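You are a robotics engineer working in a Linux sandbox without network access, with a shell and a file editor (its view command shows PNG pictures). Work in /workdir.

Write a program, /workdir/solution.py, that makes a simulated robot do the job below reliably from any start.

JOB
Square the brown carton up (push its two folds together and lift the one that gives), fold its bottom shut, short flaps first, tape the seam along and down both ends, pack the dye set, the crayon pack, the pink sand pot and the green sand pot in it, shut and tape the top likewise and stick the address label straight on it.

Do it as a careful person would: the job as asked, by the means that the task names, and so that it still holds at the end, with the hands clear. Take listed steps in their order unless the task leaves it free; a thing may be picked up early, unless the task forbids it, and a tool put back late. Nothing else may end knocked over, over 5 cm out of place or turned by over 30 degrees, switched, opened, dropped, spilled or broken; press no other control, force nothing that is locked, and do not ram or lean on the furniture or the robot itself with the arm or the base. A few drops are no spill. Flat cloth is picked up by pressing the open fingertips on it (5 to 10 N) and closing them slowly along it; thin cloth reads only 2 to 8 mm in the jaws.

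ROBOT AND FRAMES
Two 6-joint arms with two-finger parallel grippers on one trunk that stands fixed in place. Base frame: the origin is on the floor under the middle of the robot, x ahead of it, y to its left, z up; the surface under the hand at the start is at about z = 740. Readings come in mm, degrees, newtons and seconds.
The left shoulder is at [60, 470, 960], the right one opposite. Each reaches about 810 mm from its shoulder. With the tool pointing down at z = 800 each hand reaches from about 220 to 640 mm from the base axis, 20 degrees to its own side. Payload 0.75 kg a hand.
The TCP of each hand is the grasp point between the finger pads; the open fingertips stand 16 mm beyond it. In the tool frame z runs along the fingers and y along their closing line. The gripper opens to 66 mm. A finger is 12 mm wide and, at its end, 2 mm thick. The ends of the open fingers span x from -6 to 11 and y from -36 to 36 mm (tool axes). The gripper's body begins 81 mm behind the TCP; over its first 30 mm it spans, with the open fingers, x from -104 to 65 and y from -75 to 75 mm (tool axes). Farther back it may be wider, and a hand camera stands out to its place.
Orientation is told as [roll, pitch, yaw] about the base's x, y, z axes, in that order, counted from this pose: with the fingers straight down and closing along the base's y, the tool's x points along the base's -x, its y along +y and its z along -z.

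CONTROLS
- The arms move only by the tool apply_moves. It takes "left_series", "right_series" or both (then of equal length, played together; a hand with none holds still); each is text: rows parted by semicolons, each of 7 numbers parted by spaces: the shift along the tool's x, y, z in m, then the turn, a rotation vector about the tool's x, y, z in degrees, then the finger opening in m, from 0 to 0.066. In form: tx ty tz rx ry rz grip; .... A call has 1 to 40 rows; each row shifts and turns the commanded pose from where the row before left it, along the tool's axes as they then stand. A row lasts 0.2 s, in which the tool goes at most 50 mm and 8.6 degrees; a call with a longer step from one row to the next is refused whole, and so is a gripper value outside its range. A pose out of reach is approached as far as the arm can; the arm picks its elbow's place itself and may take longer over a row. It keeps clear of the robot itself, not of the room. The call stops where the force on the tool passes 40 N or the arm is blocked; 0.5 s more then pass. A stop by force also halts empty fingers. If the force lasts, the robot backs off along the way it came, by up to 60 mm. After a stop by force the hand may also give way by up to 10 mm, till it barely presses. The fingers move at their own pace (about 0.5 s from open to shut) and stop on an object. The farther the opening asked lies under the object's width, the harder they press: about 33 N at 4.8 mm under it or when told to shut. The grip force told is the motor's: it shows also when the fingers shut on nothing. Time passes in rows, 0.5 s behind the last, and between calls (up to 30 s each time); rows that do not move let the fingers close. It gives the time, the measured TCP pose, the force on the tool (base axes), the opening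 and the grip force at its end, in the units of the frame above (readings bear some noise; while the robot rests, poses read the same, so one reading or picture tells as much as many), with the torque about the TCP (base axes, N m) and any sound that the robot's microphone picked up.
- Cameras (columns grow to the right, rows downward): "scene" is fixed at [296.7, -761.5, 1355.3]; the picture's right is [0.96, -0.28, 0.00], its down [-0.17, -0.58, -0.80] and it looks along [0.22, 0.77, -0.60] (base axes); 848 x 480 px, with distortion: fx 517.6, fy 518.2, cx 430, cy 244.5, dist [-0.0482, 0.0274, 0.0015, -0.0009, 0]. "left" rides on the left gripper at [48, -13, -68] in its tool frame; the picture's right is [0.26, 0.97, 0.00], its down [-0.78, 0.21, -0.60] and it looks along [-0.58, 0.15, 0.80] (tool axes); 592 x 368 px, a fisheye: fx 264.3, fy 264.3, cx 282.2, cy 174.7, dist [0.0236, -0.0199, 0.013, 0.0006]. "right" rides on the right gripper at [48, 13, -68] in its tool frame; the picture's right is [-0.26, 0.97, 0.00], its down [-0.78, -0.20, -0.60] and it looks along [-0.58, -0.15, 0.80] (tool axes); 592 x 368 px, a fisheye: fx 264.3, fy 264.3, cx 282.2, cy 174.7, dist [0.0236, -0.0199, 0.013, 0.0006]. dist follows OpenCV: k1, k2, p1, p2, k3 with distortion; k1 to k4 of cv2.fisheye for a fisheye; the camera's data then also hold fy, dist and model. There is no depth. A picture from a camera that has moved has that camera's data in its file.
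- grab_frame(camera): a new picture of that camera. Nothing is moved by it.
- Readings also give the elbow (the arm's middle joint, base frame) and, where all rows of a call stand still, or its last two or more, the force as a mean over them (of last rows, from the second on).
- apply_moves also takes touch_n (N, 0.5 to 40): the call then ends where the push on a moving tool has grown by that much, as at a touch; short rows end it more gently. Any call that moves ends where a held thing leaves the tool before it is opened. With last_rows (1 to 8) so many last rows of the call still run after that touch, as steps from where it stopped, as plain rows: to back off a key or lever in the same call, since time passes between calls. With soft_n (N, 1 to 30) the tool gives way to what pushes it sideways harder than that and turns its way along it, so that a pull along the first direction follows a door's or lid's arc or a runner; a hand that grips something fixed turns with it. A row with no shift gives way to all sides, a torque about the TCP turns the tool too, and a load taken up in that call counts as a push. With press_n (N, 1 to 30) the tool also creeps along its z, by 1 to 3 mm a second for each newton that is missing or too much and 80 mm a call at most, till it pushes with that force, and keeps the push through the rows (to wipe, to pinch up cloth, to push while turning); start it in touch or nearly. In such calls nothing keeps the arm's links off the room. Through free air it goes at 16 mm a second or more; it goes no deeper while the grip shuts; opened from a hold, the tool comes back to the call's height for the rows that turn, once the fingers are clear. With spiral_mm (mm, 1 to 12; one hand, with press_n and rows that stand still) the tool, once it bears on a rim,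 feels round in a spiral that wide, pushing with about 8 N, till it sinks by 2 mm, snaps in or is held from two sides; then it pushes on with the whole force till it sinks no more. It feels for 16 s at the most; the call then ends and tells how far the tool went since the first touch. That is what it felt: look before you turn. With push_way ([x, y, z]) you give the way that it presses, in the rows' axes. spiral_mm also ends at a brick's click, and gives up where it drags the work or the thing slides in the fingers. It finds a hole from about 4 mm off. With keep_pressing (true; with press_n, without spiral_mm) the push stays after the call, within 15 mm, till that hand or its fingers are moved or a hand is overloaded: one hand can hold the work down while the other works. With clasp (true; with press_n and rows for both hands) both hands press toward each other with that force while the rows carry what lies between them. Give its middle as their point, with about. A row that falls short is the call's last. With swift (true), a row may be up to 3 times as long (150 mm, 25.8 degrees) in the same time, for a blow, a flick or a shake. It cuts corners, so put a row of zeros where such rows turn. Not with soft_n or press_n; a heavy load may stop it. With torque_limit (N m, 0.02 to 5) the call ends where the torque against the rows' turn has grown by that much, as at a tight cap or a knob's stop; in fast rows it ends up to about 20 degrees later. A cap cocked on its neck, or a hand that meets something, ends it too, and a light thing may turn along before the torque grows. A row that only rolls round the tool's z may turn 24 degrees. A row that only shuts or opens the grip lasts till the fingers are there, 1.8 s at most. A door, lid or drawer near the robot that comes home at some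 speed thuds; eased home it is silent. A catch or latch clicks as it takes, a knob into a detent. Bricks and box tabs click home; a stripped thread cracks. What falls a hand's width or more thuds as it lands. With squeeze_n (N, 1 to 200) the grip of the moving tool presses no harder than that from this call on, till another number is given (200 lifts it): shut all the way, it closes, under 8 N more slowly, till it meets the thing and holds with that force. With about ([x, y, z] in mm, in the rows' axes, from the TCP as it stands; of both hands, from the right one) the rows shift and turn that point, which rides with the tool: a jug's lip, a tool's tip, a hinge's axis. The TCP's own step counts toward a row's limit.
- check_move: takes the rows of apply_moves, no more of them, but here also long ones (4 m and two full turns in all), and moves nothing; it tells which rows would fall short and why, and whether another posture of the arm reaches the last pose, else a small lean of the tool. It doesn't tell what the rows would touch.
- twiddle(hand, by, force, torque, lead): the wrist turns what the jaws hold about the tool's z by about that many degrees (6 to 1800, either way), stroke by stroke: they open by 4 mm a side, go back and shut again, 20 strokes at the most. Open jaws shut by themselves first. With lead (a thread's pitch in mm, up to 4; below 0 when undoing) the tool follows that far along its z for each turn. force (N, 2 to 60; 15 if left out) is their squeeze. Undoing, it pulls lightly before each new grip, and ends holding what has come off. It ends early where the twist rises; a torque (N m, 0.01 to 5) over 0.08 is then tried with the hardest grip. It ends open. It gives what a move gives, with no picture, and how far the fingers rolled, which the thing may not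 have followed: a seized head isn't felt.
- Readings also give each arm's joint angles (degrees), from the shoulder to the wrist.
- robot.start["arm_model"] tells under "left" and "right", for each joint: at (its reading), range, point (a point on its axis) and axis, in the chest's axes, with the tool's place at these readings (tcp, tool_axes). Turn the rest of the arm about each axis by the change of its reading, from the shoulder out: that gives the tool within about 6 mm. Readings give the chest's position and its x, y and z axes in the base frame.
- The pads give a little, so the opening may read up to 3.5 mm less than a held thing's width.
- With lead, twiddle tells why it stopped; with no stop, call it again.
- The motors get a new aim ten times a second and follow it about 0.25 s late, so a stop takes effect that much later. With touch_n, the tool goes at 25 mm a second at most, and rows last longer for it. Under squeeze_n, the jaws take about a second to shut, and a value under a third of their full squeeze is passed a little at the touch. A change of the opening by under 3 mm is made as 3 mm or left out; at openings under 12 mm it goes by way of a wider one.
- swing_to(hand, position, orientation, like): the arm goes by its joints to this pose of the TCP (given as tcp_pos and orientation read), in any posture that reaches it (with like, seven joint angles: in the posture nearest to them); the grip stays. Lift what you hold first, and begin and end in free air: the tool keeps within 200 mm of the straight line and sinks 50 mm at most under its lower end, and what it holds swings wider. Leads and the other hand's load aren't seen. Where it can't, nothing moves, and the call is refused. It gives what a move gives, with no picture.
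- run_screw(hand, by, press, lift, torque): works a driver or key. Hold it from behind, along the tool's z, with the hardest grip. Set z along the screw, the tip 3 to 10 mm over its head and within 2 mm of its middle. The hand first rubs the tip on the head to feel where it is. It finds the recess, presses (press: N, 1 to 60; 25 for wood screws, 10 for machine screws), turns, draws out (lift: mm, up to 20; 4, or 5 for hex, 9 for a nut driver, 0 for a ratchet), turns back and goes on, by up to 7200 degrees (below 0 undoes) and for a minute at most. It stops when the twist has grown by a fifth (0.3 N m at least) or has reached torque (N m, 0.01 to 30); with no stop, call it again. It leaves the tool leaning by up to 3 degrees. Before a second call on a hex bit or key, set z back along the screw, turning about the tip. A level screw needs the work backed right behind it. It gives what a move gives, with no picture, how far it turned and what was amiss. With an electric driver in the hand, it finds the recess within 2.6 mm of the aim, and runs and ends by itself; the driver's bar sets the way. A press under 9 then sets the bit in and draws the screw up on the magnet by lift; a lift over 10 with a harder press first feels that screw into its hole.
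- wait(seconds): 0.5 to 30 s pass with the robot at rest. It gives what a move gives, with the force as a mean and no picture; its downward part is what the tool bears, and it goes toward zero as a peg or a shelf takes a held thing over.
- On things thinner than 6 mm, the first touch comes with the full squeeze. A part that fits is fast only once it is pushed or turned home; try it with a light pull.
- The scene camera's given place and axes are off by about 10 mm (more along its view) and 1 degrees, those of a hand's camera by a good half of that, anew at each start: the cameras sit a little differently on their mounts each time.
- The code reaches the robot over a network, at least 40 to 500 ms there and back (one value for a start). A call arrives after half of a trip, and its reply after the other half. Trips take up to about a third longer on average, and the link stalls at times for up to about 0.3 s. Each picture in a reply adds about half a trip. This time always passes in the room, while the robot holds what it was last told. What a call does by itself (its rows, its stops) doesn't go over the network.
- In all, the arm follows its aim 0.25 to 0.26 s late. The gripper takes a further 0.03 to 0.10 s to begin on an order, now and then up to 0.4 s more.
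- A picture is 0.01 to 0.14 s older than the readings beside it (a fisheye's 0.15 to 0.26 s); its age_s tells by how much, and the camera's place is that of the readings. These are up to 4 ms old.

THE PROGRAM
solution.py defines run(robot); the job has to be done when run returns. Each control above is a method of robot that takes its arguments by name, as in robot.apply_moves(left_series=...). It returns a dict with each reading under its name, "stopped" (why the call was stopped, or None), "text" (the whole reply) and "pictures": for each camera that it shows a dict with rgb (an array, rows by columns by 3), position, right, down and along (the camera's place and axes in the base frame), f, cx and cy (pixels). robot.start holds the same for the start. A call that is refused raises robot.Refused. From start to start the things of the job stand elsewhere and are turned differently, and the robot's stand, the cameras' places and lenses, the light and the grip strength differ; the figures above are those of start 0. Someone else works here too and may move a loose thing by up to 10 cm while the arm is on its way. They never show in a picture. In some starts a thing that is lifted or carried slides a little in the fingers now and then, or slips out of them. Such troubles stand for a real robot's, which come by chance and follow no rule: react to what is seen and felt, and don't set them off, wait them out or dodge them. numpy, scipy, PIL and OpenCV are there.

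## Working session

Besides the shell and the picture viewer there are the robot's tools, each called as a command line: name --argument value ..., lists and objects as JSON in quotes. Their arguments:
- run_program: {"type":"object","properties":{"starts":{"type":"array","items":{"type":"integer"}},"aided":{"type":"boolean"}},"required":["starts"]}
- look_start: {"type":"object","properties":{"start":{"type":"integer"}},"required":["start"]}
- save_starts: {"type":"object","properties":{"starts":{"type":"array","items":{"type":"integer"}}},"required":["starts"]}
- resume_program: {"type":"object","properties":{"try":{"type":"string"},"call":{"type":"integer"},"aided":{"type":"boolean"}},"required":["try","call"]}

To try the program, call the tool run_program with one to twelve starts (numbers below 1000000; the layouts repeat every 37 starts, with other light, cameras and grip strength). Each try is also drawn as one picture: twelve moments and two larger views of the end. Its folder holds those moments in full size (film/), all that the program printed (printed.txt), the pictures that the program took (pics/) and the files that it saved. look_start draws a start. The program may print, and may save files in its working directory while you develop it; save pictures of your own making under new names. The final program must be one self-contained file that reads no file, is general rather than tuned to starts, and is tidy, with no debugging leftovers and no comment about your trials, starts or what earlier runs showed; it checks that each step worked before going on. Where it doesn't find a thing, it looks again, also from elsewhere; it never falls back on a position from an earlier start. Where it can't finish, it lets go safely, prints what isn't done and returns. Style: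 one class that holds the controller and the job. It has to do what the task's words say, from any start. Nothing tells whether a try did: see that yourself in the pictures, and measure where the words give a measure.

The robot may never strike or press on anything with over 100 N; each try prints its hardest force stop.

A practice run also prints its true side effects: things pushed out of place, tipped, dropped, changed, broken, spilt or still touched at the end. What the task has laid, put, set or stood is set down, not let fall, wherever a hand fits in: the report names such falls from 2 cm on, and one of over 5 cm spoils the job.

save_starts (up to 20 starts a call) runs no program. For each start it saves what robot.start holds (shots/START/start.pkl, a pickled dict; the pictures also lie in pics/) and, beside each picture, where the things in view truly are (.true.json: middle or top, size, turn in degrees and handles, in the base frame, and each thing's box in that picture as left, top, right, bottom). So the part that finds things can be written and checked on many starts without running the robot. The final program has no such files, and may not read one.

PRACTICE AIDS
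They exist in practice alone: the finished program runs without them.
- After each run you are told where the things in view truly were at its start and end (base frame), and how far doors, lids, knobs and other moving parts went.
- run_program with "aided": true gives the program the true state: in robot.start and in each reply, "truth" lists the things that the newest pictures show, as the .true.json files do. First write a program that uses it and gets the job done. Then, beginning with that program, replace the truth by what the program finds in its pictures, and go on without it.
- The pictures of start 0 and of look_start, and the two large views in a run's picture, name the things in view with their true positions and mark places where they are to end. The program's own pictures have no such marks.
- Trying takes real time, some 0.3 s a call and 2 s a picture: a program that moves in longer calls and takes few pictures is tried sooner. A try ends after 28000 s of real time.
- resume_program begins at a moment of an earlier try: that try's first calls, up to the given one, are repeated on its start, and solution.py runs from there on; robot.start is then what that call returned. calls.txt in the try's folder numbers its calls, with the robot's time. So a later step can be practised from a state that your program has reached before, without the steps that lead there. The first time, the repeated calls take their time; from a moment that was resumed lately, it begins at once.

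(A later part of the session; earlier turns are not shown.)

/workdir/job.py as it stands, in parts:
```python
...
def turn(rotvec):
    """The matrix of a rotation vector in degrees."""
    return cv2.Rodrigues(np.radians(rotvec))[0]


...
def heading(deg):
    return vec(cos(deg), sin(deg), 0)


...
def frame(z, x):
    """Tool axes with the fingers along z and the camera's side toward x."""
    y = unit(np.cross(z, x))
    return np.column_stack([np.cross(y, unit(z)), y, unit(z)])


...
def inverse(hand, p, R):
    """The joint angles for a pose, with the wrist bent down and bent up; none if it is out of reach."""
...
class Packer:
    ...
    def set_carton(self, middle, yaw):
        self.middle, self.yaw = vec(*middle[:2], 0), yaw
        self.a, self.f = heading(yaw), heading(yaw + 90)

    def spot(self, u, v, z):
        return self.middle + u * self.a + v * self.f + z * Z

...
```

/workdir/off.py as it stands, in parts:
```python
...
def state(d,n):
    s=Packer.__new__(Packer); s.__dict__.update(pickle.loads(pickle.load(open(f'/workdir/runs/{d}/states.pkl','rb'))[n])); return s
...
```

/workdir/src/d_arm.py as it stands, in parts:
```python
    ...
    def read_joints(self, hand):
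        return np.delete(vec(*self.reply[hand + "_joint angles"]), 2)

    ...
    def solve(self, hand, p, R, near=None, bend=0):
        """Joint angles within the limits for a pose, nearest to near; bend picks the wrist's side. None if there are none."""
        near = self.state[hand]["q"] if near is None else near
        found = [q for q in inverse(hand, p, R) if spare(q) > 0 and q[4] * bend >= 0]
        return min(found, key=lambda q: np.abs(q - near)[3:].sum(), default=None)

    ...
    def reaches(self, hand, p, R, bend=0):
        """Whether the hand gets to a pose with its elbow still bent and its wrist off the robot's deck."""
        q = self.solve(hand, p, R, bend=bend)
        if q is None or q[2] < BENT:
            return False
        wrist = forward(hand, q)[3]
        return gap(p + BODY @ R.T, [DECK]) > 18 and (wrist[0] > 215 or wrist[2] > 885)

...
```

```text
truly, at the start (base frame, mm): brown carton middle [460.0, -25.0, 742.0], turned -90.0 degrees; dye set middle [365.0, 175.0, 756.0], turned -86.0 degrees; brown carton inside top [418.0, -25.0, 818.0], turned -90.0 degrees; crayon pack middle [475.0, 206.0, 751.0], turned 64.0 degrees; sand pot middle [401.0, 333.0, 759.0], turned -64.0 degrees; sand pot middle [492.0, 332.0, 759.0], turned 77.0 degrees; address label middle [605.0, 240.0, 815.0], turned -90.0 degrees; brown carton left bottom flap middle [378.0, 10.0, 748.0], turned to 0.0 degrees (shut 90.0, open 0.0); brown carton front bottom flap middle [374.0, -25.0, 742.0], turned to 0.0 degrees (shut 90.0, open 0.0); brown carton back bottom flap middle [374.0, -175.0, 751.0], turned to 0.0 degrees (shut 90.0, open 0.0); brown carton left wall middle [460.0, 10.0, 748.0], turned to 2.0 degrees (shut 90.0, open 0.0); brown carton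 back wall middle [460.0, -175.0, 751.0], turned to 178.0 degrees (shut 90.0, open 0.0); brown carton right bottom flap middle [378.0, -210.0, 744.0], turned to -0.0 degrees (shut 90.0, open 0.0); brown carton right wall middle [460.0, -210.0, 744.0], turned to 2.0 degrees (shut 90.0, open 0.0); brown carton left top flap middle [542.0, 10.0, 748.0], turned to 0.0 degrees (shut 90.0, open 0.0); brown carton front top flap middle [546.0, -25.0, 742.0], turned to 0.0 degrees (shut 90.0, open 0.0)
truly, at the end (base frame, mm): brown carton middle [453.0, 11.0, 790.0], turned -78.0 degrees; address label middle [349.0, -15.0, 840.0], turned -168.0 degrees; red tape gun middle [492.0, -445.0, 769.0], turned 11.0 degrees; brown carton right top flap middle [392.0, -80.0, 832.0], turned to 93.4 degrees (shut 90.0, open 0.0); brown carton right wall middle [401.0, -117.0, 790.0], turned to 87.6 degrees (shut 90.0, open 0.0); brown carton left wall middle [355.0, 102.0, 790.0], turned to 87.6 degrees (shut 90.0, open 0.0); brown carton left top flap middle [364.0, 65.0, 834.0], turned to 90.0 degrees (shut 90.0, open 0.0); label feeder middle [631.0, 240.0, 777.0], turned -90.0 degrees; brown carton back top flap middle [341.0, -19.0, 838.0], turned to 90.3 degrees (shut 90.0, open 0.0); brown carton right bottom flap middle [392.0, -80.0, 745.0], turned to 89.7 degrees (shut 90.0, open 0.0); brown carton front top flap middle [415.0, 3.0, 838.0], turned to 90.3 degrees (shut 90.0, open 0.0); brown carton back wall middle [304.0, -27.0, 790.0], turned to 92.5 degrees (shut 90.0, open 0.0)
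truly, parts that move: brown carton left bottom flap turns from 90 (shut) to 0 (open) degrees: 0 at the start, 0 to 151.7 on the way, 89.7 at the end; brown carton front bottom flap turns from 90 (shut) to 0 (open) degrees: 0 at the start, -1.9 to 90.4 on the way, 90 at the end; brown carton back bottom flap turns from 90 (shut) to 0 (open) degrees: 0 at the start, -11.6 to 90.4 on the way, 90 at the end; brown carton left wall turns from 90 (shut) to 0 (open) degrees: 2 at the start, 2 to 102.6 on the way, 87.6 at the end; brown carton back wall turns from 90 (shut) to 0 (open) degrees: 178 at the start, 77.4 to 178 on the way, 92.5 at the end; brown carton right bottom flap turns from 90 (shut) to 0 (open) degrees: -0 at the start, -0 to 154.6 on the way, 89.7 at the end; brown carton right wall turns from 90 (shut) to 0 (open) degrees: 2 at the start, 2 to 102.6 on the way, 87.6 at the end; brown carton left top flap turns from 90 (shut) to 0 (open) degrees: 0 at the start, -1.4 to 147.5 on the way, 90 at the end

start 57: the program ran to its end; ended at 1352 s after 564 calls; force stops 0; side effects: none; picture: runs/089_start57/film.png
truly, at the start (base frame, mm): dye set middle [302.0, 92.0, 756.0], turned -81.0 degrees; brown carton inside top [441.0, -98.0, 818.0], turned -96.0 degrees; crayon pack middle [464.0, 285.0, 751.0], turned -110.0 degrees; sand pot middle [290.0, 293.0, 759.0], turned -57.0 degrees; sand pot middle [435.0, 80.0, 759.0], turned -111.0 degrees; address label middle [621.0, 102.0, 815.0], turned -56.0 degrees; brown carton front bottom flap middle [397.0, -94.0, 742.0], turned to 0.0 degrees (shut 90.0, open 0.0); brown carton left bottom flap middle [405.0, -60.0, 748.0], turned to 0.0 degrees (shut 90.0, open 0.0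); brown carton back bottom flap middle [383.0, -243.0, 751.0], turned to 0.0 degrees (shut 90.0, open 0.0); brown carton left wall middle [487.0, -68.0, 748.0], turned to 2.0 degrees (shut 90.0, open 0.0); brown carton right bottom flap middle [383.0, -279.0, 744.0], turned to -0.0 degrees (shut 90.0, open 0.0); brown carton back wall middle [469.0, -252.0, 751.0], turned to 178.0 degrees (shut 90.0, open 0.0); brown carton right wall middle [465.0, -287.0, 744.0], turned to 2.0 degrees (shut 90.0, open 0.0); brown carton left top flap middle [569.0, -76.0, 748.0], turned to 0.0 degrees (shut 90.0, open 0.0); brown carton front top flap middle [569.0, -111.0, 742.0], turned to 0.0 degrees (shut 90.0, open 0.0); brown carton back top flap middle [555.0, -260.0, 751.0], turned to 0.0 degrees (shut 90.0, open 0.0)
truly, at the end (base frame, mm): brown carton middle [461.0, 5.0, 790.0], turned -82.0 degrees; address label middle [354.0, -13.0, 840.0], turned -170.0 degrees; brown carton right wall middle [401.0, -120.0, 790.0], turned to 87.4 degrees (shut 90.0, open 0.0); brown carton right top flap middle [394.0, -82.0, 832.0], turned to 93.9 degrees (shut 90.0, open 0.0); brown carton left top flap middle [377.0, 64.0, 834.0], turned to 90.5 degrees (shut 90.0, open 0.0); brown carton left wall middle [370.0, 102.0, 790.0], turned to 87.4 degrees (shut 90.0, open 0.0); red tape gun middle [448.0, -546.0, 769.0], turned 10.0 degrees; brown carton back top flap middle [348.0, -18.0, 838.0], turned to 90.4 degrees (shut 90.0, open 0.0); brown carton right bottom flap middle [394.0, -82.0, 745.0], turned to 89.7 degrees (shut 90.0, open 0.0); brown carton front top flap middle [423.0, 0.0, 838.0], turned to 90.3 degrees (shut 90.0, open 0.0); brown carton back wall middle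 [310.0, -23.0, 790.0], turned to 92.6 degrees (shut 90.0, open 0.0); label feeder middle [642.0, 117.0, 777.0], turned -56.0 degrees; leaflet middle [756.0, -299.0, 873.0], turned -92.0 degrees
truly, parts that move: brown carton front bottom flap turns from 90 (shut) to 0 (open) degrees: 0 at the start, -1.6 to 90.4 on the way, 90 at the end; brown carton left bottom flap turns from 90 (shut) to 0 (open) degrees: 0 at the start, 0 to 151.5 on the way, 89.7 at the end; brown carton back bottom flap turns from 90 (shut) to 0 (open) degrees: 0 at the start, -13.4 to 90.5 on the way, 90 at the end; brown carton left wall turns from 90 (shut) to 0 (open) degrees: 2 at the start, 2 to 103.8 on the way, 87.4 at the end; brown carton right bottom flap turns from 90 (shut) to 0 (open) degrees: -0 at the start, -0 to 154.6 on the way, 89.7 at the end; brown carton back wall turns from 90 (shut) to 0 (open) degrees: 178 at the start, 76.2 to 178 on the way, 92.6 at the end; brown carton right wall turns from 90 (shut) to 0 (open) degrees: 2 at the start, 2 to 103.8 on the way, 87.4 at the end; brown carton left top flap turns from 90 (shut) to 0 (open) degrees: 0 at the start, -2.9 to 147.5 on the way, 90.5 at the end

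start 85: the program ran to its end; ended at 1333 s after 647 calls; force stops 0; side effects: none; picture: runs/089_start85/film.png
truly, at the start (base frame, mm): brown carton middle [334.0, -193.0, 742.0], turned -57.0 degrees; dye set middle [315.0, 146.0, 756.0], turned 168.0 degrees; brown carton inside top [299.0, -216.0, 818.0], turned -57.0 degrees; crayon pack middle [511.0, 9.0, 751.0], turned -126.0 degrees; sand pot middle [311.0, 269.0, 759.0], turned 51.0 degrees; sand pot middle [278.0, 30.0, 759.0], turned 115.0 degrees; address label middle [442.0, 181.0, 815.0], turned -83.0 degrees; label feeder middle [467.0, 184.0, 777.0], turned -83.0 degrees; brown carton back wall middle [416.0, -318.0, 751.0], turned to 178.0 degrees (shut 90.0, open 0.0); brown carton left wall middle [314.0, -163.0, 748.0], turned to 2.0 degrees (shut 90.0, open 0.0); brown carton front top flap middle [406.0, -145.0, 742.0], turned to 0.0 degrees (shut 90.0, open 0.0); brown carton back top flap middle [488.0, -271.0, 751.0], turned to 0.0 degrees (shut 90.0, open 0.0); brown carton left top flap middle [383.0, -118.0, 748.0], turned to 0.0 degrees (shut 90.0, open 0.0); brown carton front bottom flap middle [262.0, -240.0, 742.0], turned to 0.0 degrees (shut 90.0, open 0.0); brown carton right wall middle [435.0, -347.0, 744.0], turned to 2.0 degrees (shut 90.0, open 0.0); brown carton back bottom flap middle [344.0, -365.0, 751.0], turned to 0.0 degrees (shut 90.0, open 0.0)
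truly, at the end (base frame, mm): brown carton middle [417.0, -24.0, 790.0], turned -78.0 degrees; address label middle [308.0, -62.0, 840.0], turned -168.0 degrees; brown carton right top flap middle [357.0, -116.0, 832.0], turned to 93.7 degrees (shut 90.0, open 0.0); brown carton right wall middle [367.0, -153.0, 790.0], turned to 87.4 degrees (shut 90.0, open 0.0); label feeder middle [467.0, 184.0, 777.0], turned -83.0 degrees; brown carton back top flap middle [306.0, -55.0, 838.0], turned to 90.4 degrees (shut 90.0, open 0.0); brown carton front top flap middle [380.0, -33.0, 838.0], turned to 90.3 degrees (shut 90.0, open 0.0); brown carton left wall middle [319.0, 65.0, 790.0], turned to 87.4 degrees (shut 90.0, open 0.0); brown carton left top flap middle [329.0, 28.0, 834.0], turned to 90.8 degrees (shut 90.0, open 0.0); red tape gun middle [394.0, -597.0, 769.0], turned 10.0 degrees; brown carton back wall middle [269.0, -64.0, 790.0], turned to 92.6 degrees (shut 90.0, open 0.0); leaflet middle [781.0, -187.0, 873.0], turned -84.0 degrees
truly, parts that move: brown carton back wall turns from 90 (shut) to 0 (open) degrees: 178 at the start, 77.2 to 178 on the way, 92.6 at the end; brown carton left wall turns from 90 (shut) to 0 (open) degrees: 2 at the start, 2 to 102.8 on the way, 87.4 at the end; brown carton front top flap turns from 90 (shut) to 0 (open) degrees: 0 at the start, -0.4 to 90.3 on the way, 90.3 at the end; brown carton back top flap turns from 90 (shut) to 0 (open) degrees: 0 at the start, -1.9 to 90.4 on the way, 90.4 at the end; brown carton left top flap turns from 90 (shut) to 0 (open) degrees: 0 at the start, -2.2 to 147.5 on the way, 90.8 at the end; brown carton front bottom flap turns from 90 (shut) to 0 (open) degrees: 0 at the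 start, -1.7 to 90.3 on the way, 90 at the end; brown carton right wall turns from 90 (shut) to 0 (open) degrees: 2 at the start, 2 to 102.8 on the way, 87.4 at the end; brown carton back bottom flap turns from 90 (shut) to 0 (open) degrees: 0 at the start, -18.1 to 90.4 on the way, 90 at the end

start 74: the program ran to its end; ended at 1306 s after 647 calls; force stops 0; side effects: none; picture: runs/089_start74/film.png
truly, at the start (base frame, mm): brown carton middle [464.0, -141.0, 742.0], turned -104.0 degrees; dye set middle [428.0, 112.0, 756.0], turned 67.0 degrees; brown carton inside top [423.0, -131.0, 818.0], turned -104.0 degrees; crayon pack middle [457.0, 285.0, 751.0], turned -161.0 degrees; sand pot middle [350.0, 237.0, 759.0], turned 131.0 degrees; sand pot middle [535.0, 89.0, 759.0], turned -62.0 degrees; address label middle [578.0, 244.0, 815.0], turned -103.0 degrees; brown carton left bottom flap middle [392.0, -87.0, 748.0], turned to 0.0 degrees (shut 90.0, open 0.0); brown carton front bottom flap middle [380.0, -121.0, 742.0], turned to 0.0 degrees (shut 90.0, open 0.0); brown carton back bottom flap middle [344.0, -266.0, 751.0], turned to 0.0 degrees (shut 90.0, open 0.0); brown carton left wall middle [472.0, -107.0, 748.0], turned to 2.0 degrees (shut 90.0, open 0.0); label feeder middle [603.0, 237.0, 777.0], turned -103.0 degrees; brown carton right bottom flap middle [340.0, -301.0, 744.0], turned to -0.0 degrees (shut 90.0, open 0.0); brown carton back wall middle [428.0, -287.0, 751.0], turned to 178.0 degrees (shut 90.0, open 0.0); brown carton left top flap middle [552.0, -127.0, 748.0], turned to 0.0 degrees (shut 90.0, open 0.0); brown carton right wall middle [420.0, -321.0, 744.0], turned to 2.0 degrees (shut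 90.0, open 0.0)
truly, at the end (base frame, mm): brown carton middle [453.0, 4.0, 790.0], turned -81.0 degrees; address label middle [348.0, -22.0, 840.0], turned -170.0 degrees; brown carton right top flap middle [388.0, -84.0, 832.0], turned to 93.8 degrees (shut 90.0, open 0.0); brown carton right wall middle [396.0, -122.0, 790.0], turned to 87.5 degrees (shut 90.0, open 0.0); brown carton left top flap middle [367.0, 62.0, 834.0], turned to 90.5 degrees (shut 90.0, open 0.0); brown carton left wall middle [359.0, 99.0, 790.0], turned to 87.5 degrees (shut 90.0, open 0.0); label feeder middle [603.0, 237.0, 777.0], turned -103.0 degrees; red tape gun middle [494.0, -545.0, 769.0], turned 10.0 degrees; brown carton back top flap middle [340.0, -21.0, 838.0], turned to 90.4 degrees (shut 90.0, open 0.0); brown carton right bottom flap middle [388.0, -84.0, 746.0], turned to 90.9 degrees (shut 90.0, open 0.0); brown carton front top flap middle [415.0, -2.0, 838.0], turned to 90.3 degrees (shut 90.0, open 0.0); brown carton back wall middle [303.0, -27.0, 790.0], turned to 92.5 degrees (shut 90.0, open 0.0)
truly, parts that move: brown carton left bottom flap turns from 90 (shut) to 0 (open) degrees: 0 at the start, -0.1 to 153.1 on the way, 89.7 at the end; brown carton front bottom flap turns from 90 (shut) to 0 (open) degrees: 0 at the start, -1.5 to 90.5 on the way, 90 at the end; brown carton back bottom flap turns from 90 (shut) to 0 (open) degrees: 0 at the start, -7.9 to 90.5 on the way, 90 at the end; brown carton left wall turns from 90 (shut) to 0 (open) degrees: 2 at the start, 2 to 103.6 on the way, 87.5 at the end; brown carton right bottom flap turns from 90 (shut) to 0 (open) degrees: -0 at the start, -0 to 155.6 on the way, 90.9 at the end; brown carton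 back wall turns from 90 (shut) to 0 (open) degrees: 178 at the start, 76.4 to 178 on the way, 92.5 at the end; brown carton left top flap turns from 90 (shut) to 0 (open) degrees: 0 at the start, -1.3 to 147.4 on the way, 90.5 at the end; brown carton right wall turns from 90 (shut) to 0 (open) degrees: 2 at the start, 2 to 103.6 on the way, 87.5 at the end

start 77: the program ran to its end; ended at 1320 s after 645 calls; force stops 0; side effects: none; picture: runs/089_start77/film.png
truly, at the start (base frame, mm): brown carton middle [444.0, -247.0, 742.0], turned -67.0 degrees; dye set middle [317.0, -10.0, 756.0], turned -91.0 degrees; brown carton inside top [406.0, -263.0, 818.0], turned -67.0 degrees; crayon pack middle [439.0, -27.0, 751.0], turned 150.0 degrees; sand pot middle [367.0, 145.0, 759.0], turned -46.0 degrees; sand pot middle [286.0, 94.0, 759.0], turned -68.0 degrees; address label middle [600.0, 49.0, 815.0], turned -67.0 degrees; brown carton back bottom flap middle [422.0, -418.0, 751.0], turned to 0.0 degrees (shut 90.0, open 0.0); brown carton back wall middle [502.0, -385.0, 751.0], turned to 178.0 degrees (shut 90.0, open 0.0); brown carton front bottom flap middle [365.0, -280.0, 742.0], turned to 0.0 degrees (shut 90.0, open 0.0); brown carton right bottom flap middle [439.0, -449.0, 744.0], turned to -0.0 degrees (shut 90.0, open 0.0); brown carton left bottom flap middle [355.0, -246.0, 748.0], turned to 0.0 degrees (shut 90.0, open 0.0); brown carton right wall middle [515.0, -418.0, 744.0], turned to 2.0 degrees (shut 90.0, open 0.0); brown carton left wall middle [431.0, -214.0, 748.0], turned to 2.0 degrees (shut 90.0, open 0.0); brown carton back top flap middle [582.0, -352.0, 751.0], turned to 0.0 degrees (shut 90.0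, open 0.0); brown carton right top flap middle [592.0, -386.0, 744.0], turned to -0.0 degrees (shut 90.0, open 0.0)
truly, at the end (base frame, mm): brown carton middle [449.0, -2.0, 790.0], turned -81.0 degrees; address label middle [338.0, -25.0, 840.0], turned 10.0 degrees; brown carton right top flap middle [383.0, -90.0, 832.0], turned to 93.4 degrees (shut 90.0, open 0.0); brown carton right wall middle [390.0, -127.0, 790.0], turned to 87.5 degrees (shut 90.0, open 0.0); brown carton left wall middle [356.0, 94.0, 790.0], turned to 87.5 degrees (shut 90.0, open 0.0); brown carton left top flap middle [364.0, 57.0, 834.0], turned to 90.0 degrees (shut 90.0, open 0.0); brown carton back top flap middle [336.0, -25.0, 838.0], turned to 90.3 degrees (shut 90.0, open 0.0); brown carton right bottom flap middle [383.0, -90.0, 745.0], turned to 89.7 degrees (shut 90.0, open 0.0); brown carton front top flap middle [411.0, -7.0, 838.0], turned to 90.3 degrees (shut 90.0, open 0.0); brown carton back wall middle [298.0, -31.0, 790.0], turned to 92.5 degrees (shut 90.0, open 0.0); red tape gun middle [439.0, -642.0, 769.0], turned 11.0 degrees; label feeder middle [624.0, 59.0, 777.0], turned -67.0 degrees; leaflet middle [804.0, -365.0, 873.0], turned -85.0 degrees
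truly, parts that move: brown carton back bottom flap turns from 90 (shut) to 0 (open) degrees: 0 at the start, -11 to 90.4 on the way, 90 at the end; brown carton back wall turns from 90 (shut) to 0 (open) degrees: 178 at the start, 76.3 to 178 on the way, 92.5 at the end; brown carton front bottom flap turns from 90 (shut) to 0 (open) degrees: 0 at the start, -1.4 to 90.4 on the way, 90 at the end; brown carton right bottom flap turns from 90 (shut) to 0 (open) degrees: -0 at the start, -0.1 to 155 on the way, 89.7 at the end; brown carton left bottom flap turns from 90 (shut) to 0 (open) degrees: 0 at the start, 0 to 150.3 on the way, 89.7 at the end; brown carton right wall turns from 90 (shut) to 0 (open) degrees: 2 at the start, 2 to 103.7 on the way, 87.5 at the end; brown carton left wall turns from 90 (shut) to 0 (open) degrees: 2 at the start, 2 to 103.7 on the way, 87.5 at the end; brown carton back top flap turns from 90 (shut) to 0 (open) degrees: 0 at the start, -1.5 to 90.4 on the way, 90.3 at the end

start 43: the program ran to its end; ended at 1340 s after 541 calls; force stops 0; side effects: none; picture: runs/089_start43/film.png
truly, at the start (base frame, mm): brown carton middle [478.0, -139.0, 742.0], turned -80.0 degrees; dye set middle [471.0, 307.0, 756.0], turned 132.0 degrees; brown carton inside top [437.0, -146.0, 818.0], turned -80.0 degrees; crayon pack middle [353.0, 101.0, 751.0], turned 8.0 degrees; sand pot middle [354.0, 189.0, 759.0], turned -13.0 degrees; sand pot middle [494.0, 72.0, 759.0], turned -82.0 degrees; address label middle [642.0, 158.0, 815.0], turned -104.0 degrees; brown carton left bottom flap middle [391.0, -118.0, 748.0], turned to 0.0 degrees (shut 90.0, open 0.0); brown carton front bottom flap middle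 [393.0, -154.0, 742.0], turned to 0.0 degrees (shut 90.0, open 0.0); brown carton left wall middle [472.0, -104.0, 748.0], turned to 2.0 degrees (shut 90.0, open 0.0); brown carton left top flap middle [553.0, -90.0, 748.0], turned to 0.0 degrees (shut 90.0, open 0.0); brown carton back bottom flap middle [419.0, -301.0, 751.0], turned to 0.0 degrees (shut 90.0, open 0.0); brown carton front top flap middle [563.0, -124.0, 742.0], turned to 0.0 degrees (shut 90.0, open 0.0); brown carton back wall middle [504.0, -286.0, 751.0], turned to 178.0 degrees (shut 90.0, open 0.0); brown carton right bottom flap middle [429.0, -335.0, 744.0], turned to -0.0 degrees (shut 90.0, open 0.0); label feeder middle [667.0, 152.0, 777.0], turned -104.0 degrees
truly, at the end (base frame, mm): brown carton middle [454.0, 9.0, 790.0], turned -79.0 degrees; address label middle [347.0, -21.0, 840.0], turned -169.0 degrees; brown carton right top flap middle [392.0, -82.0, 832.0], turned to 93.4 degrees (shut 90.0, open 0.0); brown carton right wall middle [401.0, -119.0, 790.0], turned to 87.5 degrees (shut 90.0, open 0.0); brown carton left top flap middle [366.0, 64.0, 834.0], turned to 90.3 degrees (shut 90.0, open 0.0); brown carton left wall middle [357.0, 101.0, 790.0], turned to 87.5 degrees (shut 90.0, open 0.0); red tape gun middle [488.0, -546.0, 769.0], turned 10.0 degrees; brown carton back top flap middle [342.0, -20.0, 838.0], turned to 90.4 degrees (shut 90.0, open 0.0); brown carton right bottom flap middle [392.0, -82.0, 745.0], turned to 89.7 degrees (shut 90.0, open 0.0); brown carton front top flap middle [416.0, 2.0, 838.0], turned to 90.3 degrees (shut 90.0, open 0.0); brown carton back wall middle [305.0, -27.0, 790.0], turned to 92.5 degrees (shut 90.0, open 0.0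); label feeder middle [667.0, 152.0, 777.0], turned -104.0 degrees
truly, parts that move: brown carton left bottom flap turns from 90 (shut) to 0 (open) degrees: 0 at the start, 0 to 156.4 on the way, 89.7 at the end; brown carton front bottom flap turns from 90 (shut) to 0 (open) degrees: 0 at the start, -1.5 to 90.4 on the way, 90 at the end; brown carton left wall turns from 90 (shut) to 0 (open) degrees: 2 at the start, 2 to 103.8 on the way, 87.5 at the end; brown carton left top flap turns from 90 (shut) to 0 (open) degrees: 0 at the start, -1.4 to 147.4 on the way, 90.3 at the end; brown carton back bottom flap turns from 90 (shut) to 0 (open) degrees: 0 at the start, -10.4 to 90.5 on the way, 90 at the end; brown carton front top flap turns from 90 (shut) to 0 (open) degrees: 0 at the start, 0 to 90.4 on the way, 90.3 at the end; brown carton back wall turns from 90 (shut) to 0 (open) degrees: 178 at the start, 76.2 to 178 on the way, 92.5 at the end; brown carton right bottom flap turns from 90 (shut) to 0 (open) degrees: -0 at the start, -0 to 155.3 on the way, 89.7 at the end
```

```bash
cd /workdir; ./sm 089 1 "TROUBLE|NOT SEEN|FAIL" | cut -c1-200; echo; ./lg2 089_start29 30 120 130 | grep -v -E "hover|bring|search|transfer"
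```

```text
== 089_start29
TROUBLE 74 stopped in row 6 (left hand): the held thing left the tool; the commanded pose is now the measured o ['carry:1311']
TROUBLE 99 stopped in row 2 (left hand): the held thing left the tool; the commanded pose is now the measured o ['carry:1313', 'bring:1295']
TROUBLE 115 no hand gets at the dye set ['park:90', 'park:1339']
FAIL RuntimeError('there is no room to work') ['<lambda>:3', 'go_on:95', 'make_room:1589', 'check:57', 'check:1489']
FAIL RuntimeError('there is no room to work') ['<lambda>:3', 'go_on:95', 'make_room:1589', 'check:57', 'check:1489']
== 089_start30
TROUBLE 78 the pink sand pot sits badly in the fingers ['check_grip:136', 'check_grip:1290']
END call 618
== 089_start31
TROUBLE 126 a long flap isn't in the fingers ['fold_shorts:972', 'pinch:872']
TROUBLE 139 a long flap isn't in the fingers ['fold_shorts:972', 'pinch:872']
TROUBLE 157 a short flap doesn't fold ['fold_shorts:975', 'fold_short:924']
FAIL RuntimeError("a short flap doesn't fold") ['<lambda>:3', 'go_on:95', '<lambda>:1636', 'shut:984', 'persist:1506']
FAIL RuntimeError("a short flap doesn't fold") ['<lambda>:3', 'go_on:95', '<lambda>:1636', 'shut:984', 'persist:1506']
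== 089_start32
TROUBLE 33 the fingers don't get round the crayon pack ['carry:1308']
TROUBLE 67 stopped in row 7 (left hand): the held thing left the tool; the commanded pose is now the measured o ['carry:1311']
END call 620
== 089_start35
TROUBLE 327 not in the fingers ['carry:1312', 'check_grip:135']
END call 629
== 089_start36
END call 585
== 089_start43
END call 541
== 089_start57
END call 564
== 089_start74
TROUBLE 418 stopped in row 6 (right hand): the held thing left the tool; the commanded pose is now the measured  ['lay_strip:1207', 'take_gun:1062']
TROUBLE 507 stopped in row 12 (right hand): the held thing left the tool; the commanded pose is now the measured ['lay_strip:1208', 'tape_half:1142']
   NOT SEEN label -0.02
END call 647
== 089_start77
TROUBLE 498 stopped in row 6 (right hand): the held thing left the tool; the commanded pose is now the measured  ['lay_strip:1208', 'tape_half:1142']
END call 645
== 089_start85
TROUBLE 135 right hand out of reach, approached as far as the arm can ['open_up:1599', 'stand_up:858']
TROUBLE 150 the carton isn't where and as it should be ['find_carton:110', 'find_carton:761']
TROUBLE 248 the tape gun has slid in the fingers ['sight_gun:131', 'sight_gun:1074']
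END call 647
== 089_start89
END call 567

   SEEN pink sand pot [352. 198. -10.] err [-5.  3.  0.] 0.42
[33|65] carry:1307 l 350,199,759 e -2,1,0 g66 F1  
[34|67] carry:1310 l 350,198,759 e -2,0,0 g48 F6  
[35|69] carry:1311 l 353,197,818 e 1,-1,-1 g48 F4  
   GRIP pink sand pot [3.8] 0.17
[40|81] set_down:448 l 389,452,759 e -1,-1,0 g48 F4  
PARKED pink sand pot [353. 198.] [390. 453.]
   SEEN green sand pot [299. 113. -20.] err [-4.  3.  0.] 0.59
[46|98] carry:1307 l 298,114,759 e -1,1,-0 g66 F3  
[47|99] carry:1310 l 298,114,758 e -1,1,-1 g48 F5  
[48|101] carry:1311 l 301,113,819 e 2,-0,-0 g48 F6  
   GRIP green sand pot [1.5] 0.31
[53|112] set_down:448 l 370,353,759 e -0,-0,0 g48 F2  
PARKED green sand pot [298.5 113. ] [370. 353.]
   SEEN crayon pack [448.5 149.  -68.5] err [-2.5 -2.  -0.5] 0.80
[59|127] carry:1307 l 437,181,750 e 2,-1,2 g66 F5  
[60|129] carry:1310 l 439,180,750 e 3,-2,2 g51 F7  
[61|131] carry:1311 l 434,183,808 e -1,0,-0 g51 F6  
   GRIP crayon pack [-9.] 0.80
[66|140] set_down:448 l 506,439,749 e 1,0,0 g51 F6  
PARKED crayon pack [447.  154.5] [530. 413.]
   SEEN dye set [583.   23.5 -70. ] err [-4.   3.5  1. ] 0.79
[72|154] carry:1307 l 586,22,756 e 3,-1,1 g66 F5  
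[73|156] carry:1310 l 586,20,757 e 3,-3,2 g53 F5  
[74|158] carry:1311 l 584,22,816 e 1,-2,1 g0 F8 stopped in row 6 (left hand): the held thing left the tool; the commanded pose is 
TROUBLE 74 stopped in row 6 (left hand): the held thing left the tool; the commanded pose is now the measured o ['carry:1311']
   SEEN dye set [590.   26.  -70.5] err [-3.   3.   0.5] 0.77
PARKED dye set [583.   24.5] [590.  26.]
   SEEN dye set [589.  26. -70.] err [-4.  3.  1.] 0.79
[95|194] carry:1307 l 576,60,754 e -1,-0,-1 g66 F2  
[96|196] carry:1310 l 576,59,754 e -0,-1,-1 g52 F6  
[97|198] carry:1311 l 575,60,815 e -2,0,0 g51 F6  
   GRIP dye set [3.] 0.75
TROUBLE 99 stopped in row 2 (left hand): the held thing left the tool; the commanded pose is now the measured o ['carry:1313', 'br
   SEEN dye set [610.5  60.  -66. ] err [-2.5  4.   1. ] 0.54
PARKED dye set [590.  26.] [610.5  60. ]
TROUBLE 115 no hand gets at the dye set ['park:90', 'park:1339']
FAIL RuntimeError('there is no room to work') ['<lambda>:3', 'go_on:95', 'make_room:1589', 'check:57', 'check:1489']
```

```bash
cd /workdir && ./lg2 089_start31 84 160 175 | grep -v -E "let_go|look_at"; echo; ./lg2 089_start85 128 156 175 | grep -v -E "let_go|look_at"
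```

```text
[84|154] square_up:807 l 455,45,757 e 2,-0,1 g66 F5 r 443,-342,757 e 0,1,-1 g66 F5  
[85|156] square_up:809 l 455,43,745 e 2,-1,4 g66 F10 r 444,-342,746 e 1,-0,4 g66 F17  
[86|158] square_up:818 l 456,43,745 e 3,2,0 g66 F18 r 441,-330,748 e -2,3,1 g66 F19   | 450,-146,746 y-92 t0 
[87|160] square_up:824 r 443,-326,770 e -1,0,-0 g66 F20   | 450,-144,758 y-92 t0 lw11
[88|163] square_up:826 l 456,44,745 e 3,3,0 g66 F12 r 444,-310,816 e -0,0,1 g66 F7   | 451,-136,782 y-92 t1 lw30
[89|165] square_up:827 l 455,43,745 e 2,2,1 g66 F12 r 445,-278,857 e 0,-2,2 g66 F6   | 450,-120,802 y-92 t1 lw51
[90|166] square_up:829 l 457,41,752 e 4,6,-3 g66 F7   | 451,-120,806 y-92 t3 lw53
[91|170] square_up:830 l 451,42,753 e -2,-1,-2 g66 F9 r 446,-161,893 e -1,6,4 g66 F10   | 450,-62,825 y-92 t4 lw102
[92|181] square_up:831   | 451,-61,826 y-92 t4 lw103
[93|184] square_up:832 r 444,-340,817 e 1,-1,3 g66 F2   | 446,-143,790 y-91 t4 lw36
[94|186] square_up:833 l 452,86,947 e -2,-1,2 g66 F3 r 443,-360,969 e 0,-0,4 g66 F4   | 446,-140,788 y-91 t0 lw36
   CARTON lying guess [450.  -73.  -91.5] seen [447.5 -82.  -91.5  37. ] err [-0.5 -3.  -0.5] share 0.92 446,-140,788 y-91 t0 lw36
[99|192] stand_up:845 r 397,-327,946 e -1,1,1 g66 F4  
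[100|197] stand_up:845 r 328,-148,918 e -0,1,2 g66 F2  
[101|199] stand_up:846 r 349,-150,835 e -0,-0,0 g66 F5  
[102|201] stand_up:848 r 359,-149,870 e 3,1,2 g3 F5   | 444,-128,804 y-94 t29 bbf-10 lw4
[103|210] stand_up:858 r 501,-72,978 e 6,-4,6 g3 F11   | 450,-86,866 y-77 t84 ftf14 lbf4 ltf-6 lw51
[104|211] stand_up:858 r 501,-72,979 e 6,-3,7 g3 F10  
[105|213] stand_up:859 r 498,-70,973 e 3,-1,1 g66 F3   | 458,-88,864 y-65 t90 lw44
[106|214] stand_up:860 r 504,-127,1016 e -0,1,-2 g66 F11  
   CARTON standing guess [ 426.7 -128.8  -82. ] seen [ 459.7 -139.8  -64.5   44.5] err [-0.7  7.6  0.5] share 0.89 458,-88,864 y-65 t90 lw44
[111|220] pinch:869 r 397,-257,1087 e -2,-2,1 g66 F7  
[112|224] pinch:869 r 542,-163,1019 e -1,-2,-0 g32 F12  
[113|226] pinch:870 r 536,-123,958 e -1,2,-1 g32 F2  
[114|227] pinch:871 r 537,-123,958 e -1,2,-1 g3 F3   | 463,-88,864 y-63 t89 bbf6 lw44
[115|229] carry:882 r 509,-142,963 e 4,-5,4 g2 F9   | 454,-90,868 y-81 t86 bbf6 lw47
[116|230] lock_square:904 l 397,127,1087 e -1,2,1 g66 F4   | 453,-90,868 y-81 t86 bbf6 lw47
[117|232] lock_square:904 l 406,137,1011 e -0,-0,-0 g36 F3  
[118|234] lock_square:905 l 406,130,967 e -1,-1,1 g36 F2  
[119|238] lock_square:906 l 415,117,966 e 5,5,-1 g36 F8 r 488,-19,963 e -1,0,4 g3 F12   | 418,5,867 y-78 t87 bbf6 lw68
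[120|241] lock_square:908 l 421,54,906 e 3,0,6 g35 F13 r 500,-30,958 e 12,-11,-1 g2 F5   | 445,-67,866 y-85 t89 bbf9 lw122
[121|246] lock_square:909  
[122|248] lock_square:911 l 415,86,1017 e 1,-1,1 g36 F4 r 493,-24,958 e 5,-4,-1 g2 F5   | 440,-60,866 y-82 t89 bbf8 lw121
STEP 3 folding the bottom call 122 wall 540 cpu 13
[123|249] pinch:869 l 415,86,1019 e 2,-1,0 g36 F4  
[124|251] pinch:869 l 471,130,1019 e 4,0,0 g50 F6  
[125|252] pinch:870 l 477,73,956 e 1,3,-3 g50 F12   | 446,-65,865 y-84 t89 bbf8 lw118
[126|254] pinch:871 l 478,73,956 e 2,3,-2 g18 F8   | 464,-87,866 y-81 t89 bbf9 lbf-4 lw135
TROUBLE 126 a long flap isn't in the fingers ['fold_shorts:972', 'pinch:872']
   CARTON standing guess [410. -10. -82.] seen [426.  -56.  -72.8 100.5] err [-2.9  6.9  2.2] share 0.89 430,-68,864 y-75 t90 lw93
[136|268] pinch:869 l 357,184,1082 e -2,1,-4 g66 F4  
[137|271] pinch:869 l 462,90,1020 e 2,-1,2 g50 F6  
[138|272] pinch:870 l 482,32,961 e 3,-1,2 g50 F6   | 438,-91,864 y-78 t90 lbf11 lw86
[139|274] pinch:871 l 481,31,960 e 2,-2,1 g0 F4   | 438,-92,864 y-78 t90 lbf11 lw86
TROUBLE 139 a long flap isn't in the fingers ['fold_shorts:972', 'pinch:872']
   CARTON standing guess [426.  -56.  -72.8] seen [438.5 -93.5 -78.8  89. ] err [-0.4  4.5 -0.8] share 0.87 438,-92,864 y-78 t90 lbf11 lw86
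[149|288] pinch:869 l 375,135,1087 e -0,-1,1 g66 F5  
[150|290] pinch:869 l 488,47,1016 e -0,-2,-3 g50 F8  
[151|292] pinch:870 l 502,-10,965 e 2,-0,6 g50 F10   | 438,-92,864 y-78 t90 lbf40 lw86
[152|294] pinch:871 l 502,-11,963 e 2,-1,4 g2 F9   | 446,-112,864 y-79 t90 lbf18 lw85
[153|294] fold_short:920 r 373,-244,1085 e -1,-0,-1 g66 F3  
[154|297] fold_short:920 r 495,-231,1014 e -2,0,2 g0 F2  
[155|298] fold_short:921 r 494,-231,965 e -2,0,0 g0 F3  
[156|304] fold_short:922 r 505,-194,894 e 20,-19,26 g0 F19   | 460,-74,864 y-79 t90 bbf-5 btf7 lbf16 lw70 rbf21
[157|313] fold_short:923   | 460,-75,864 y-79 t90 bbf-5 btf6 lbf16 lw70 rbf21
TROUBLE 157 a short flap doesn't fold ['fold_shorts:975', 'fold_short:924']
FAIL RuntimeError("a short flap doesn't fold") ['<lambda>:3', 'go_on:95', '<lambda>:1636', 'shut:984', 'persist:1506']

   CARTON lying guess [ 406.9 -130.6  -80.8] seen [ 399.4 -130.6  -79.5   47.5] err [ 7.4 -0.6  0.5] share 0.92 400,-178,800 y-80 t0 lw49
[131|238] stand_up:845 r 368,-384,965 e 1,1,-0 g66 F5  
[132|243] stand_up:845 r 294,-202,935 e 1,1,-1 g66 F1  
[133|245] stand_up:846 r 315,-197,855 e 1,1,-1 g66 F4  
[134|247] stand_up:848 r 324,-196,890 e 4,2,1 g2 F5   | 400,-181,789 y-80 t0 bbf-14 lw17
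[135|251] stand_up:858 r 331,-193,933 e -105,-85,-39 g2 F3   | 401,-180,806 y-80 t0 bbf-12 lw27
TROUBLE 135 right hand out of reach, approached as far as the arm can ['open_up:1599', 'stand_up:858']
TROUBLE 150 the carton isn't where and as it should be ['find_carton:110', 'find_carton:761']
   CARTON lying guess [ 399.4 -130.6  -79.5] seen [ 372.4 -137.1  -72.    34.5] err [ 6.4 -2.1  0. ] share 0.92 386,-194,786 y-72 t0 bbf-7 lw34
[156|277] stand_up:845 r 355,-371,955 e -4,-0,-2 g66 F6  
```

```bash
cd /workdir && export OMP_NUM_THREADS=1 && grep -h -E "lock_square:(90[68]|89[0-9])" runs/08[79]_start*/log.txt | grep "|.*|" | sed -E 's/.*(lock_square:[0-9]+).*\| /\1 /' | awk '{printf "%s;  ", $0; if (NR%3==0) print ""}' | sed 's/lock_square://g' | cut -c1-170 | head -30; cat > t.py <<'E'
from off import *
s=state('089_start85',134)
print(s.state['right']['q'],s.read_joints('right'))
s2=state('089_start85',135); print(s2.state['right']['q'],s2.read_joints('right'))
for x,y,yaw,slant in ((399,-131,-79.5,47.5),(380,-120,-83,40),(400,-110,-83,50),(420,-110,-83,40),(440,-70,-90,40),(440,-70,-90,50),(460,-70,-97,40)):
  for first in (35,42,49):
    s.set_carton(vec(x,y),yaw); a,f,height=s.a,s.f,5+150*sin(slant); edge = s.spot(150 * cos(slant) - 50, -124, TABLE + height)
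    pitched=lambda deg,swing=0: turn(swing * Z) @ frame(cos(deg) * f - sin(deg) * Z, a) @ turn(-26 * Y)
    start = edge + 34 * f + (first - 9) * Z; swing=SEAM-yaw; s.set_carton(vec(350,-50,0)+120*heading(SEAM),SEAM); end=s.spot(-50, WIDE - 2, 0)
    Q=[]
    for t in [0,*np.linspace(.13,1,6)]:
            tip = 90 * t ** .7; p = start + (end - start) * t; p[2] = TABLE + 222 * sin(tip) + (start[2] - TABLE) * cos(tip) + 4
            q=s.solve('right',p,pitched(first + (90 - first) * t, swing * t),Q[-1] if Q else None,bend=0 if Q else 1); Q.append(q)
    print(x,y,yaw,slant,first,s.reaches('right',edge,pitched(first)),[None if q is None else tuple(int(v) for v in q[[0,2,3,4]]) for q in Q[:4]])
E
python3 t.py
```

```text
906 361,-26,864 y-80 t90 lbf75 lw87;  906 358,-21,864 y-81 t90 btf7 lbf70 lw87;  906 350,-14,864 y-81 t90 lbf106 lw87;  
906 372,-0,864 y-80 t90 lbf106 lw87;  906 364,-20,864 y-81 t90 lbf105 lw87;  906 376,-53,864 y-80 t90 lbf78 lw88;  
906 374,-7,864 y-81 t90 lbf108 lw87;  906 346,-26,864 y-79 t90 lbf107 lw87;  906 372,2,864 y-79 t90 lbf104 lw87;  
906 364,-3,864 y-81 t90 lbf107 lw87;  906 348,-50,864 y-80 t90 lbf105 lw87;  906 334,-53,864 y-80 t90 lbf77 lw87;  
906 334,-52,864 y-80 t90 btf4 lbf75 lw87;  906 332,-48,864 y-81 t90 btf6 lbf72 lw87;  906 330,-43,864 y-81 t90 lbf106 lw87;  
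906 376,-8,865 y-82 t90 lbf106 lw87;  906 378,-12,864 y-80 t90 lbf74 lw88;  906 376,-4,864 y-82 t90 btf7 lbf72 lw87;  
906 366,3,864 y-82 t90 lbf88 lw87;  906 368,9,864 y-79 t90 lbf9 lw70;  908 374,-14,864 y-80 t90 btf5 lbf75 lw88;  
908 368,-4,864 y-82 t90 btf4 lbf108 lw87;  906 418,5,867 y-78 t87 bbf6 lw68;  908 445,-67,866 y-85 t89 bbf9 lw122;  
906 375,14,864 y-79 t89 lbf9 lw70;  908 374,-5,864 y-80 t90 lbf106 lw87;  906 380,10,866 y-79 t89 lbf8 lw70;  
908 380,-10,865 y-81 t90 lbf104 lw87;  906 372,8,864 y-79 t90 lbf10 lw71;  908 372,-8,864 y-80 t90 lbf104 lw87;  
906 376,6,864 y-79 t90 lbf9 lw75;  908 376,-6,864 y-80 t90 lbf107 lw87;  906 381,10,865 y-80 t89 lbf11 lw71;  
908 378,-4,864 y-82 t90 lbf105 lw87;  906 376,6,865 y-79 t89 lbf10 lw74;  908 376,-8,864 y-81 t90 lbf101 lw87;  
906 376,8,864 y-79 t90 lbf10 lw79;  908 376,-1,864 y-79 t90 lbf106 lw88;  906 340,-28,864 y-78 t90 lbf11 lw71;  
908 340,-44,864 y-80 t90 lbf106 lw87;  906 377,20,866 y-78 t88 lbf11 lw69;  908 378,-2,864 y-80 t90 lbf76 lw87;  
908 372,6,864 y-80 t90 lbf106 lw87;  
[  48.5   -5.2  150.2 -168.    18.3  102.9] [  48.    -5.   149.7 -166.    19.9  101.8]
[ 34.5  23.6  74.9  24.5  70.9 -69.4] [  45.1  -12.9  142.8 -145.6    1.    80.9]
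399 -131 -79.5 47.5 35 False [(51, 153, -163, 31), (47, 141, -76, 3), (43, 126, 7, 21), (40, 112, 14, 36)]
399 -131 -79.5 47.5 42 True [(48, 150, -167, 17), (45, 136, 3, 10), (42, 122, 12, 29), (39, 109, 15, 42)]
399 -131 -79.5 47.5 49 True [(45, 145, 166, 4), (43, 132, 13, 20), (40, 118, 14, 36), (38, 106, 17, 47)]
380 -120 -83 40 35 False [(60, 155, -148, 38), (54, 144, -98, 11), (47, 129, -5, 19), (43, 115, 10, 34)]
380 -120 -83 40 42 False [(56, 152, -146, 23), (51, 140, -37, 9), (46, 125, 4, 26), (42, 112, 13, 39)]
380 -120 -83 40 49 True [(53, 149, -138, 10), (48, 135, -4, 16), (44, 121, 9, 33), (40, 109, 15, 44)]
400 -110 -83 50 35 False [(59, 148, -142, 31), (54, 136, -78, 11), (48, 123, -6, 22), (43, 110, 9, 36)]
400 -110 -83 50 42 True [(56, 145, -135, 18), (52, 132, -29, 13), (47, 119, 2, 28), (42, 107, 11, 41)]
400 -110 -83 50 49 True [(53, 141, -107, 7), (49, 128, -5, 20), (45, 115, 7, 35), (41, 104, 14, 46)]
420 -110 -83 40 35 False [(52, 149, -157, 34), (48, 138, -108, 6), (44, 124, 1, 19), (41, 111, 12, 34)]
420 -110 -83 40 42 True [(49, 146, -158, 20), (46, 134, -17, 7), (43, 120, 8, 26), (40, 108, 14, 40)]
420 -110 -83 40 49 True [(46, 142, -161, 7), (44, 130, 6, 16), (41, 116, 12, 33), (39, 105, 16, 45)]
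440 -70 -90 40 35 False [(61, 137, -130, 35), (56, 129, -87, 17), (50, 118, -19, 21), (45, 107, 4, 34)]
440 -70 -90 40 42 True [(58, 135, -122, 24), (54, 126, -53, 15), (48, 114, -7, 26), (44, 104, 7, 39)]
440 -70 -90 40 49 True [(55, 132, -102, 14), (51, 122, -22, 19), (47, 110, 1, 33), (42, 101, 10, 44)]
440 -70 -90 50 35 True [(63, 133, -121, 32), (58, 125, -75, 19), (52, 114, -19, 24), (46, 104, 2, 36)]
440 -70 -90 50 42 True [(60, 130, -109, 22), (56, 121, -45, 19), (50, 110, -8, 30), (45, 101, 6, 41)]
440 -70 -90 50 49 True [(57, 127, -82, 15), (53, 117, -22, 23), (48, 106, 0, 36), (44, 97, 9, 46)]
460 -70 -97 40 35 False [(63, 131, -115, 37), (58, 124, -81, 24), (52, 115, -29, 24), (46, 105, -1, 34)]
460 -70 -97 40 42 True [(61, 129, -105, 28), (56, 121, -58, 22), (50, 111, -16, 28), (45, 102, 3, 39)]
460 -70 -97 40 49 True [(58, 126, -88, 20), (54, 118, -34, 23), (48, 108, -6, 33), (44, 99, 7, 44)]
```

```bash
cd /workdir && export OMP_NUM_THREADS=1 && cat > t.py <<'E'
from off import *
s=state('089_start85',134)
for x,y,yaw,slant,st in ((399,-131,-79.5,47.5,(350,-50)),(380,-120,-83,40,(350,-50)),(400,-110,-83,50,(350,-50)),(420,-110,-83,40,(380,-10)),(440,-70,-90,40,(380,-10)),(440,-70,-90,50,(380,-10)),(460,-70,-97,40,(410,-10))):
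  print(x,y,yaw,slant,end=': ')
  for slew,first in product((26,18,10),(35,42,49)):
    s.set_carton(vec(x,y),yaw); a,f,height=s.a,s.f,5+150*sin(slant); edge = s.spot(150 * cos(slant) - 50, -124, TABLE + height)
    pitched=lambda deg,swing=0: turn(swing * Z) @ frame(cos(deg) * f - sin(deg) * Z, a) @ turn(-slew * Y)
    start = edge + 34 * f + (first - 9) * Z; swing=SEAM-yaw; s.set_carton(vec(*st,0)+120*heading(SEAM),SEAM); end=s.spot(-50, WIDE - 2, 0)
    Q=[]; ok=True
    for t in np.linspace(0,1,30)**1.5:
            tip = 90 * t ** .7; p = start + (end - start) * t; p[2] = TABLE + 222 * sin(tip) + (start[2] - TABLE) * cos(tip) + 4
            R=pitched(first + (90 - first) * t, swing * t); q=inverse('right',p,R); ok&=bool(q) and q[0][2]>BENT
            if q: Q.append(q[0])
    if s.reaches('right',edge,pitched(first)): print(f'{slew}/{first}:', int(min(q[4] for q in Q)),int(Q[-1][2]) if ok else 'X',end=' | ')
  print()
E
python3 t.py
```

```text
399 -131 -79.5 47.5: 26/42: 2 75 | 26/49: 1 75 | 18/42: 14 69 | 18/49: 11 69 | 10/42: 26 62 | 10/49: 23 62 | 
380 -120 -83 40: 26/49: 5 75 | 18/49: 17 69 | 10/49: 28 62 | 
400 -110 -83 50: 26/42: 10 75 | 26/49: 7 75 | 18/42: 22 69 | 18/49: 18 69 | 10/35: 36 62 | 10/42: 33 62 | 10/49: 30 62 | 
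420 -110 -83 40: 26/42: 4 57 | 26/49: 2 57 | 18/42: 16 48 | 18/49: 13 48 | 10/42: 28 36 | 10/49: 24 36 | 
440 -70 -90 40: 26/42: 15 57 | 26/49: 13 57 | 18/42: 27 48 | 18/49: 23 48 | 10/42: 37 36 | 10/49: 34 36 | 
440 -70 -90 50: 26/35: 19 57 | 26/42: 18 57 | 26/49: 15 57 | 18/35: 31 48 | 18/42: 29 48 | 18/49: 26 48 | 10/35: 42 36 | 10/42: 39 36 | 10/49: 37 36 | 
460 -70 -97 40: 26/42: 21 45 | 26/49: 20 45 | 18/42: 33 32 | 18/49: 30 32 | 10/35: 44 X | 10/42: 43 X | 10/49: 40 X | 
```

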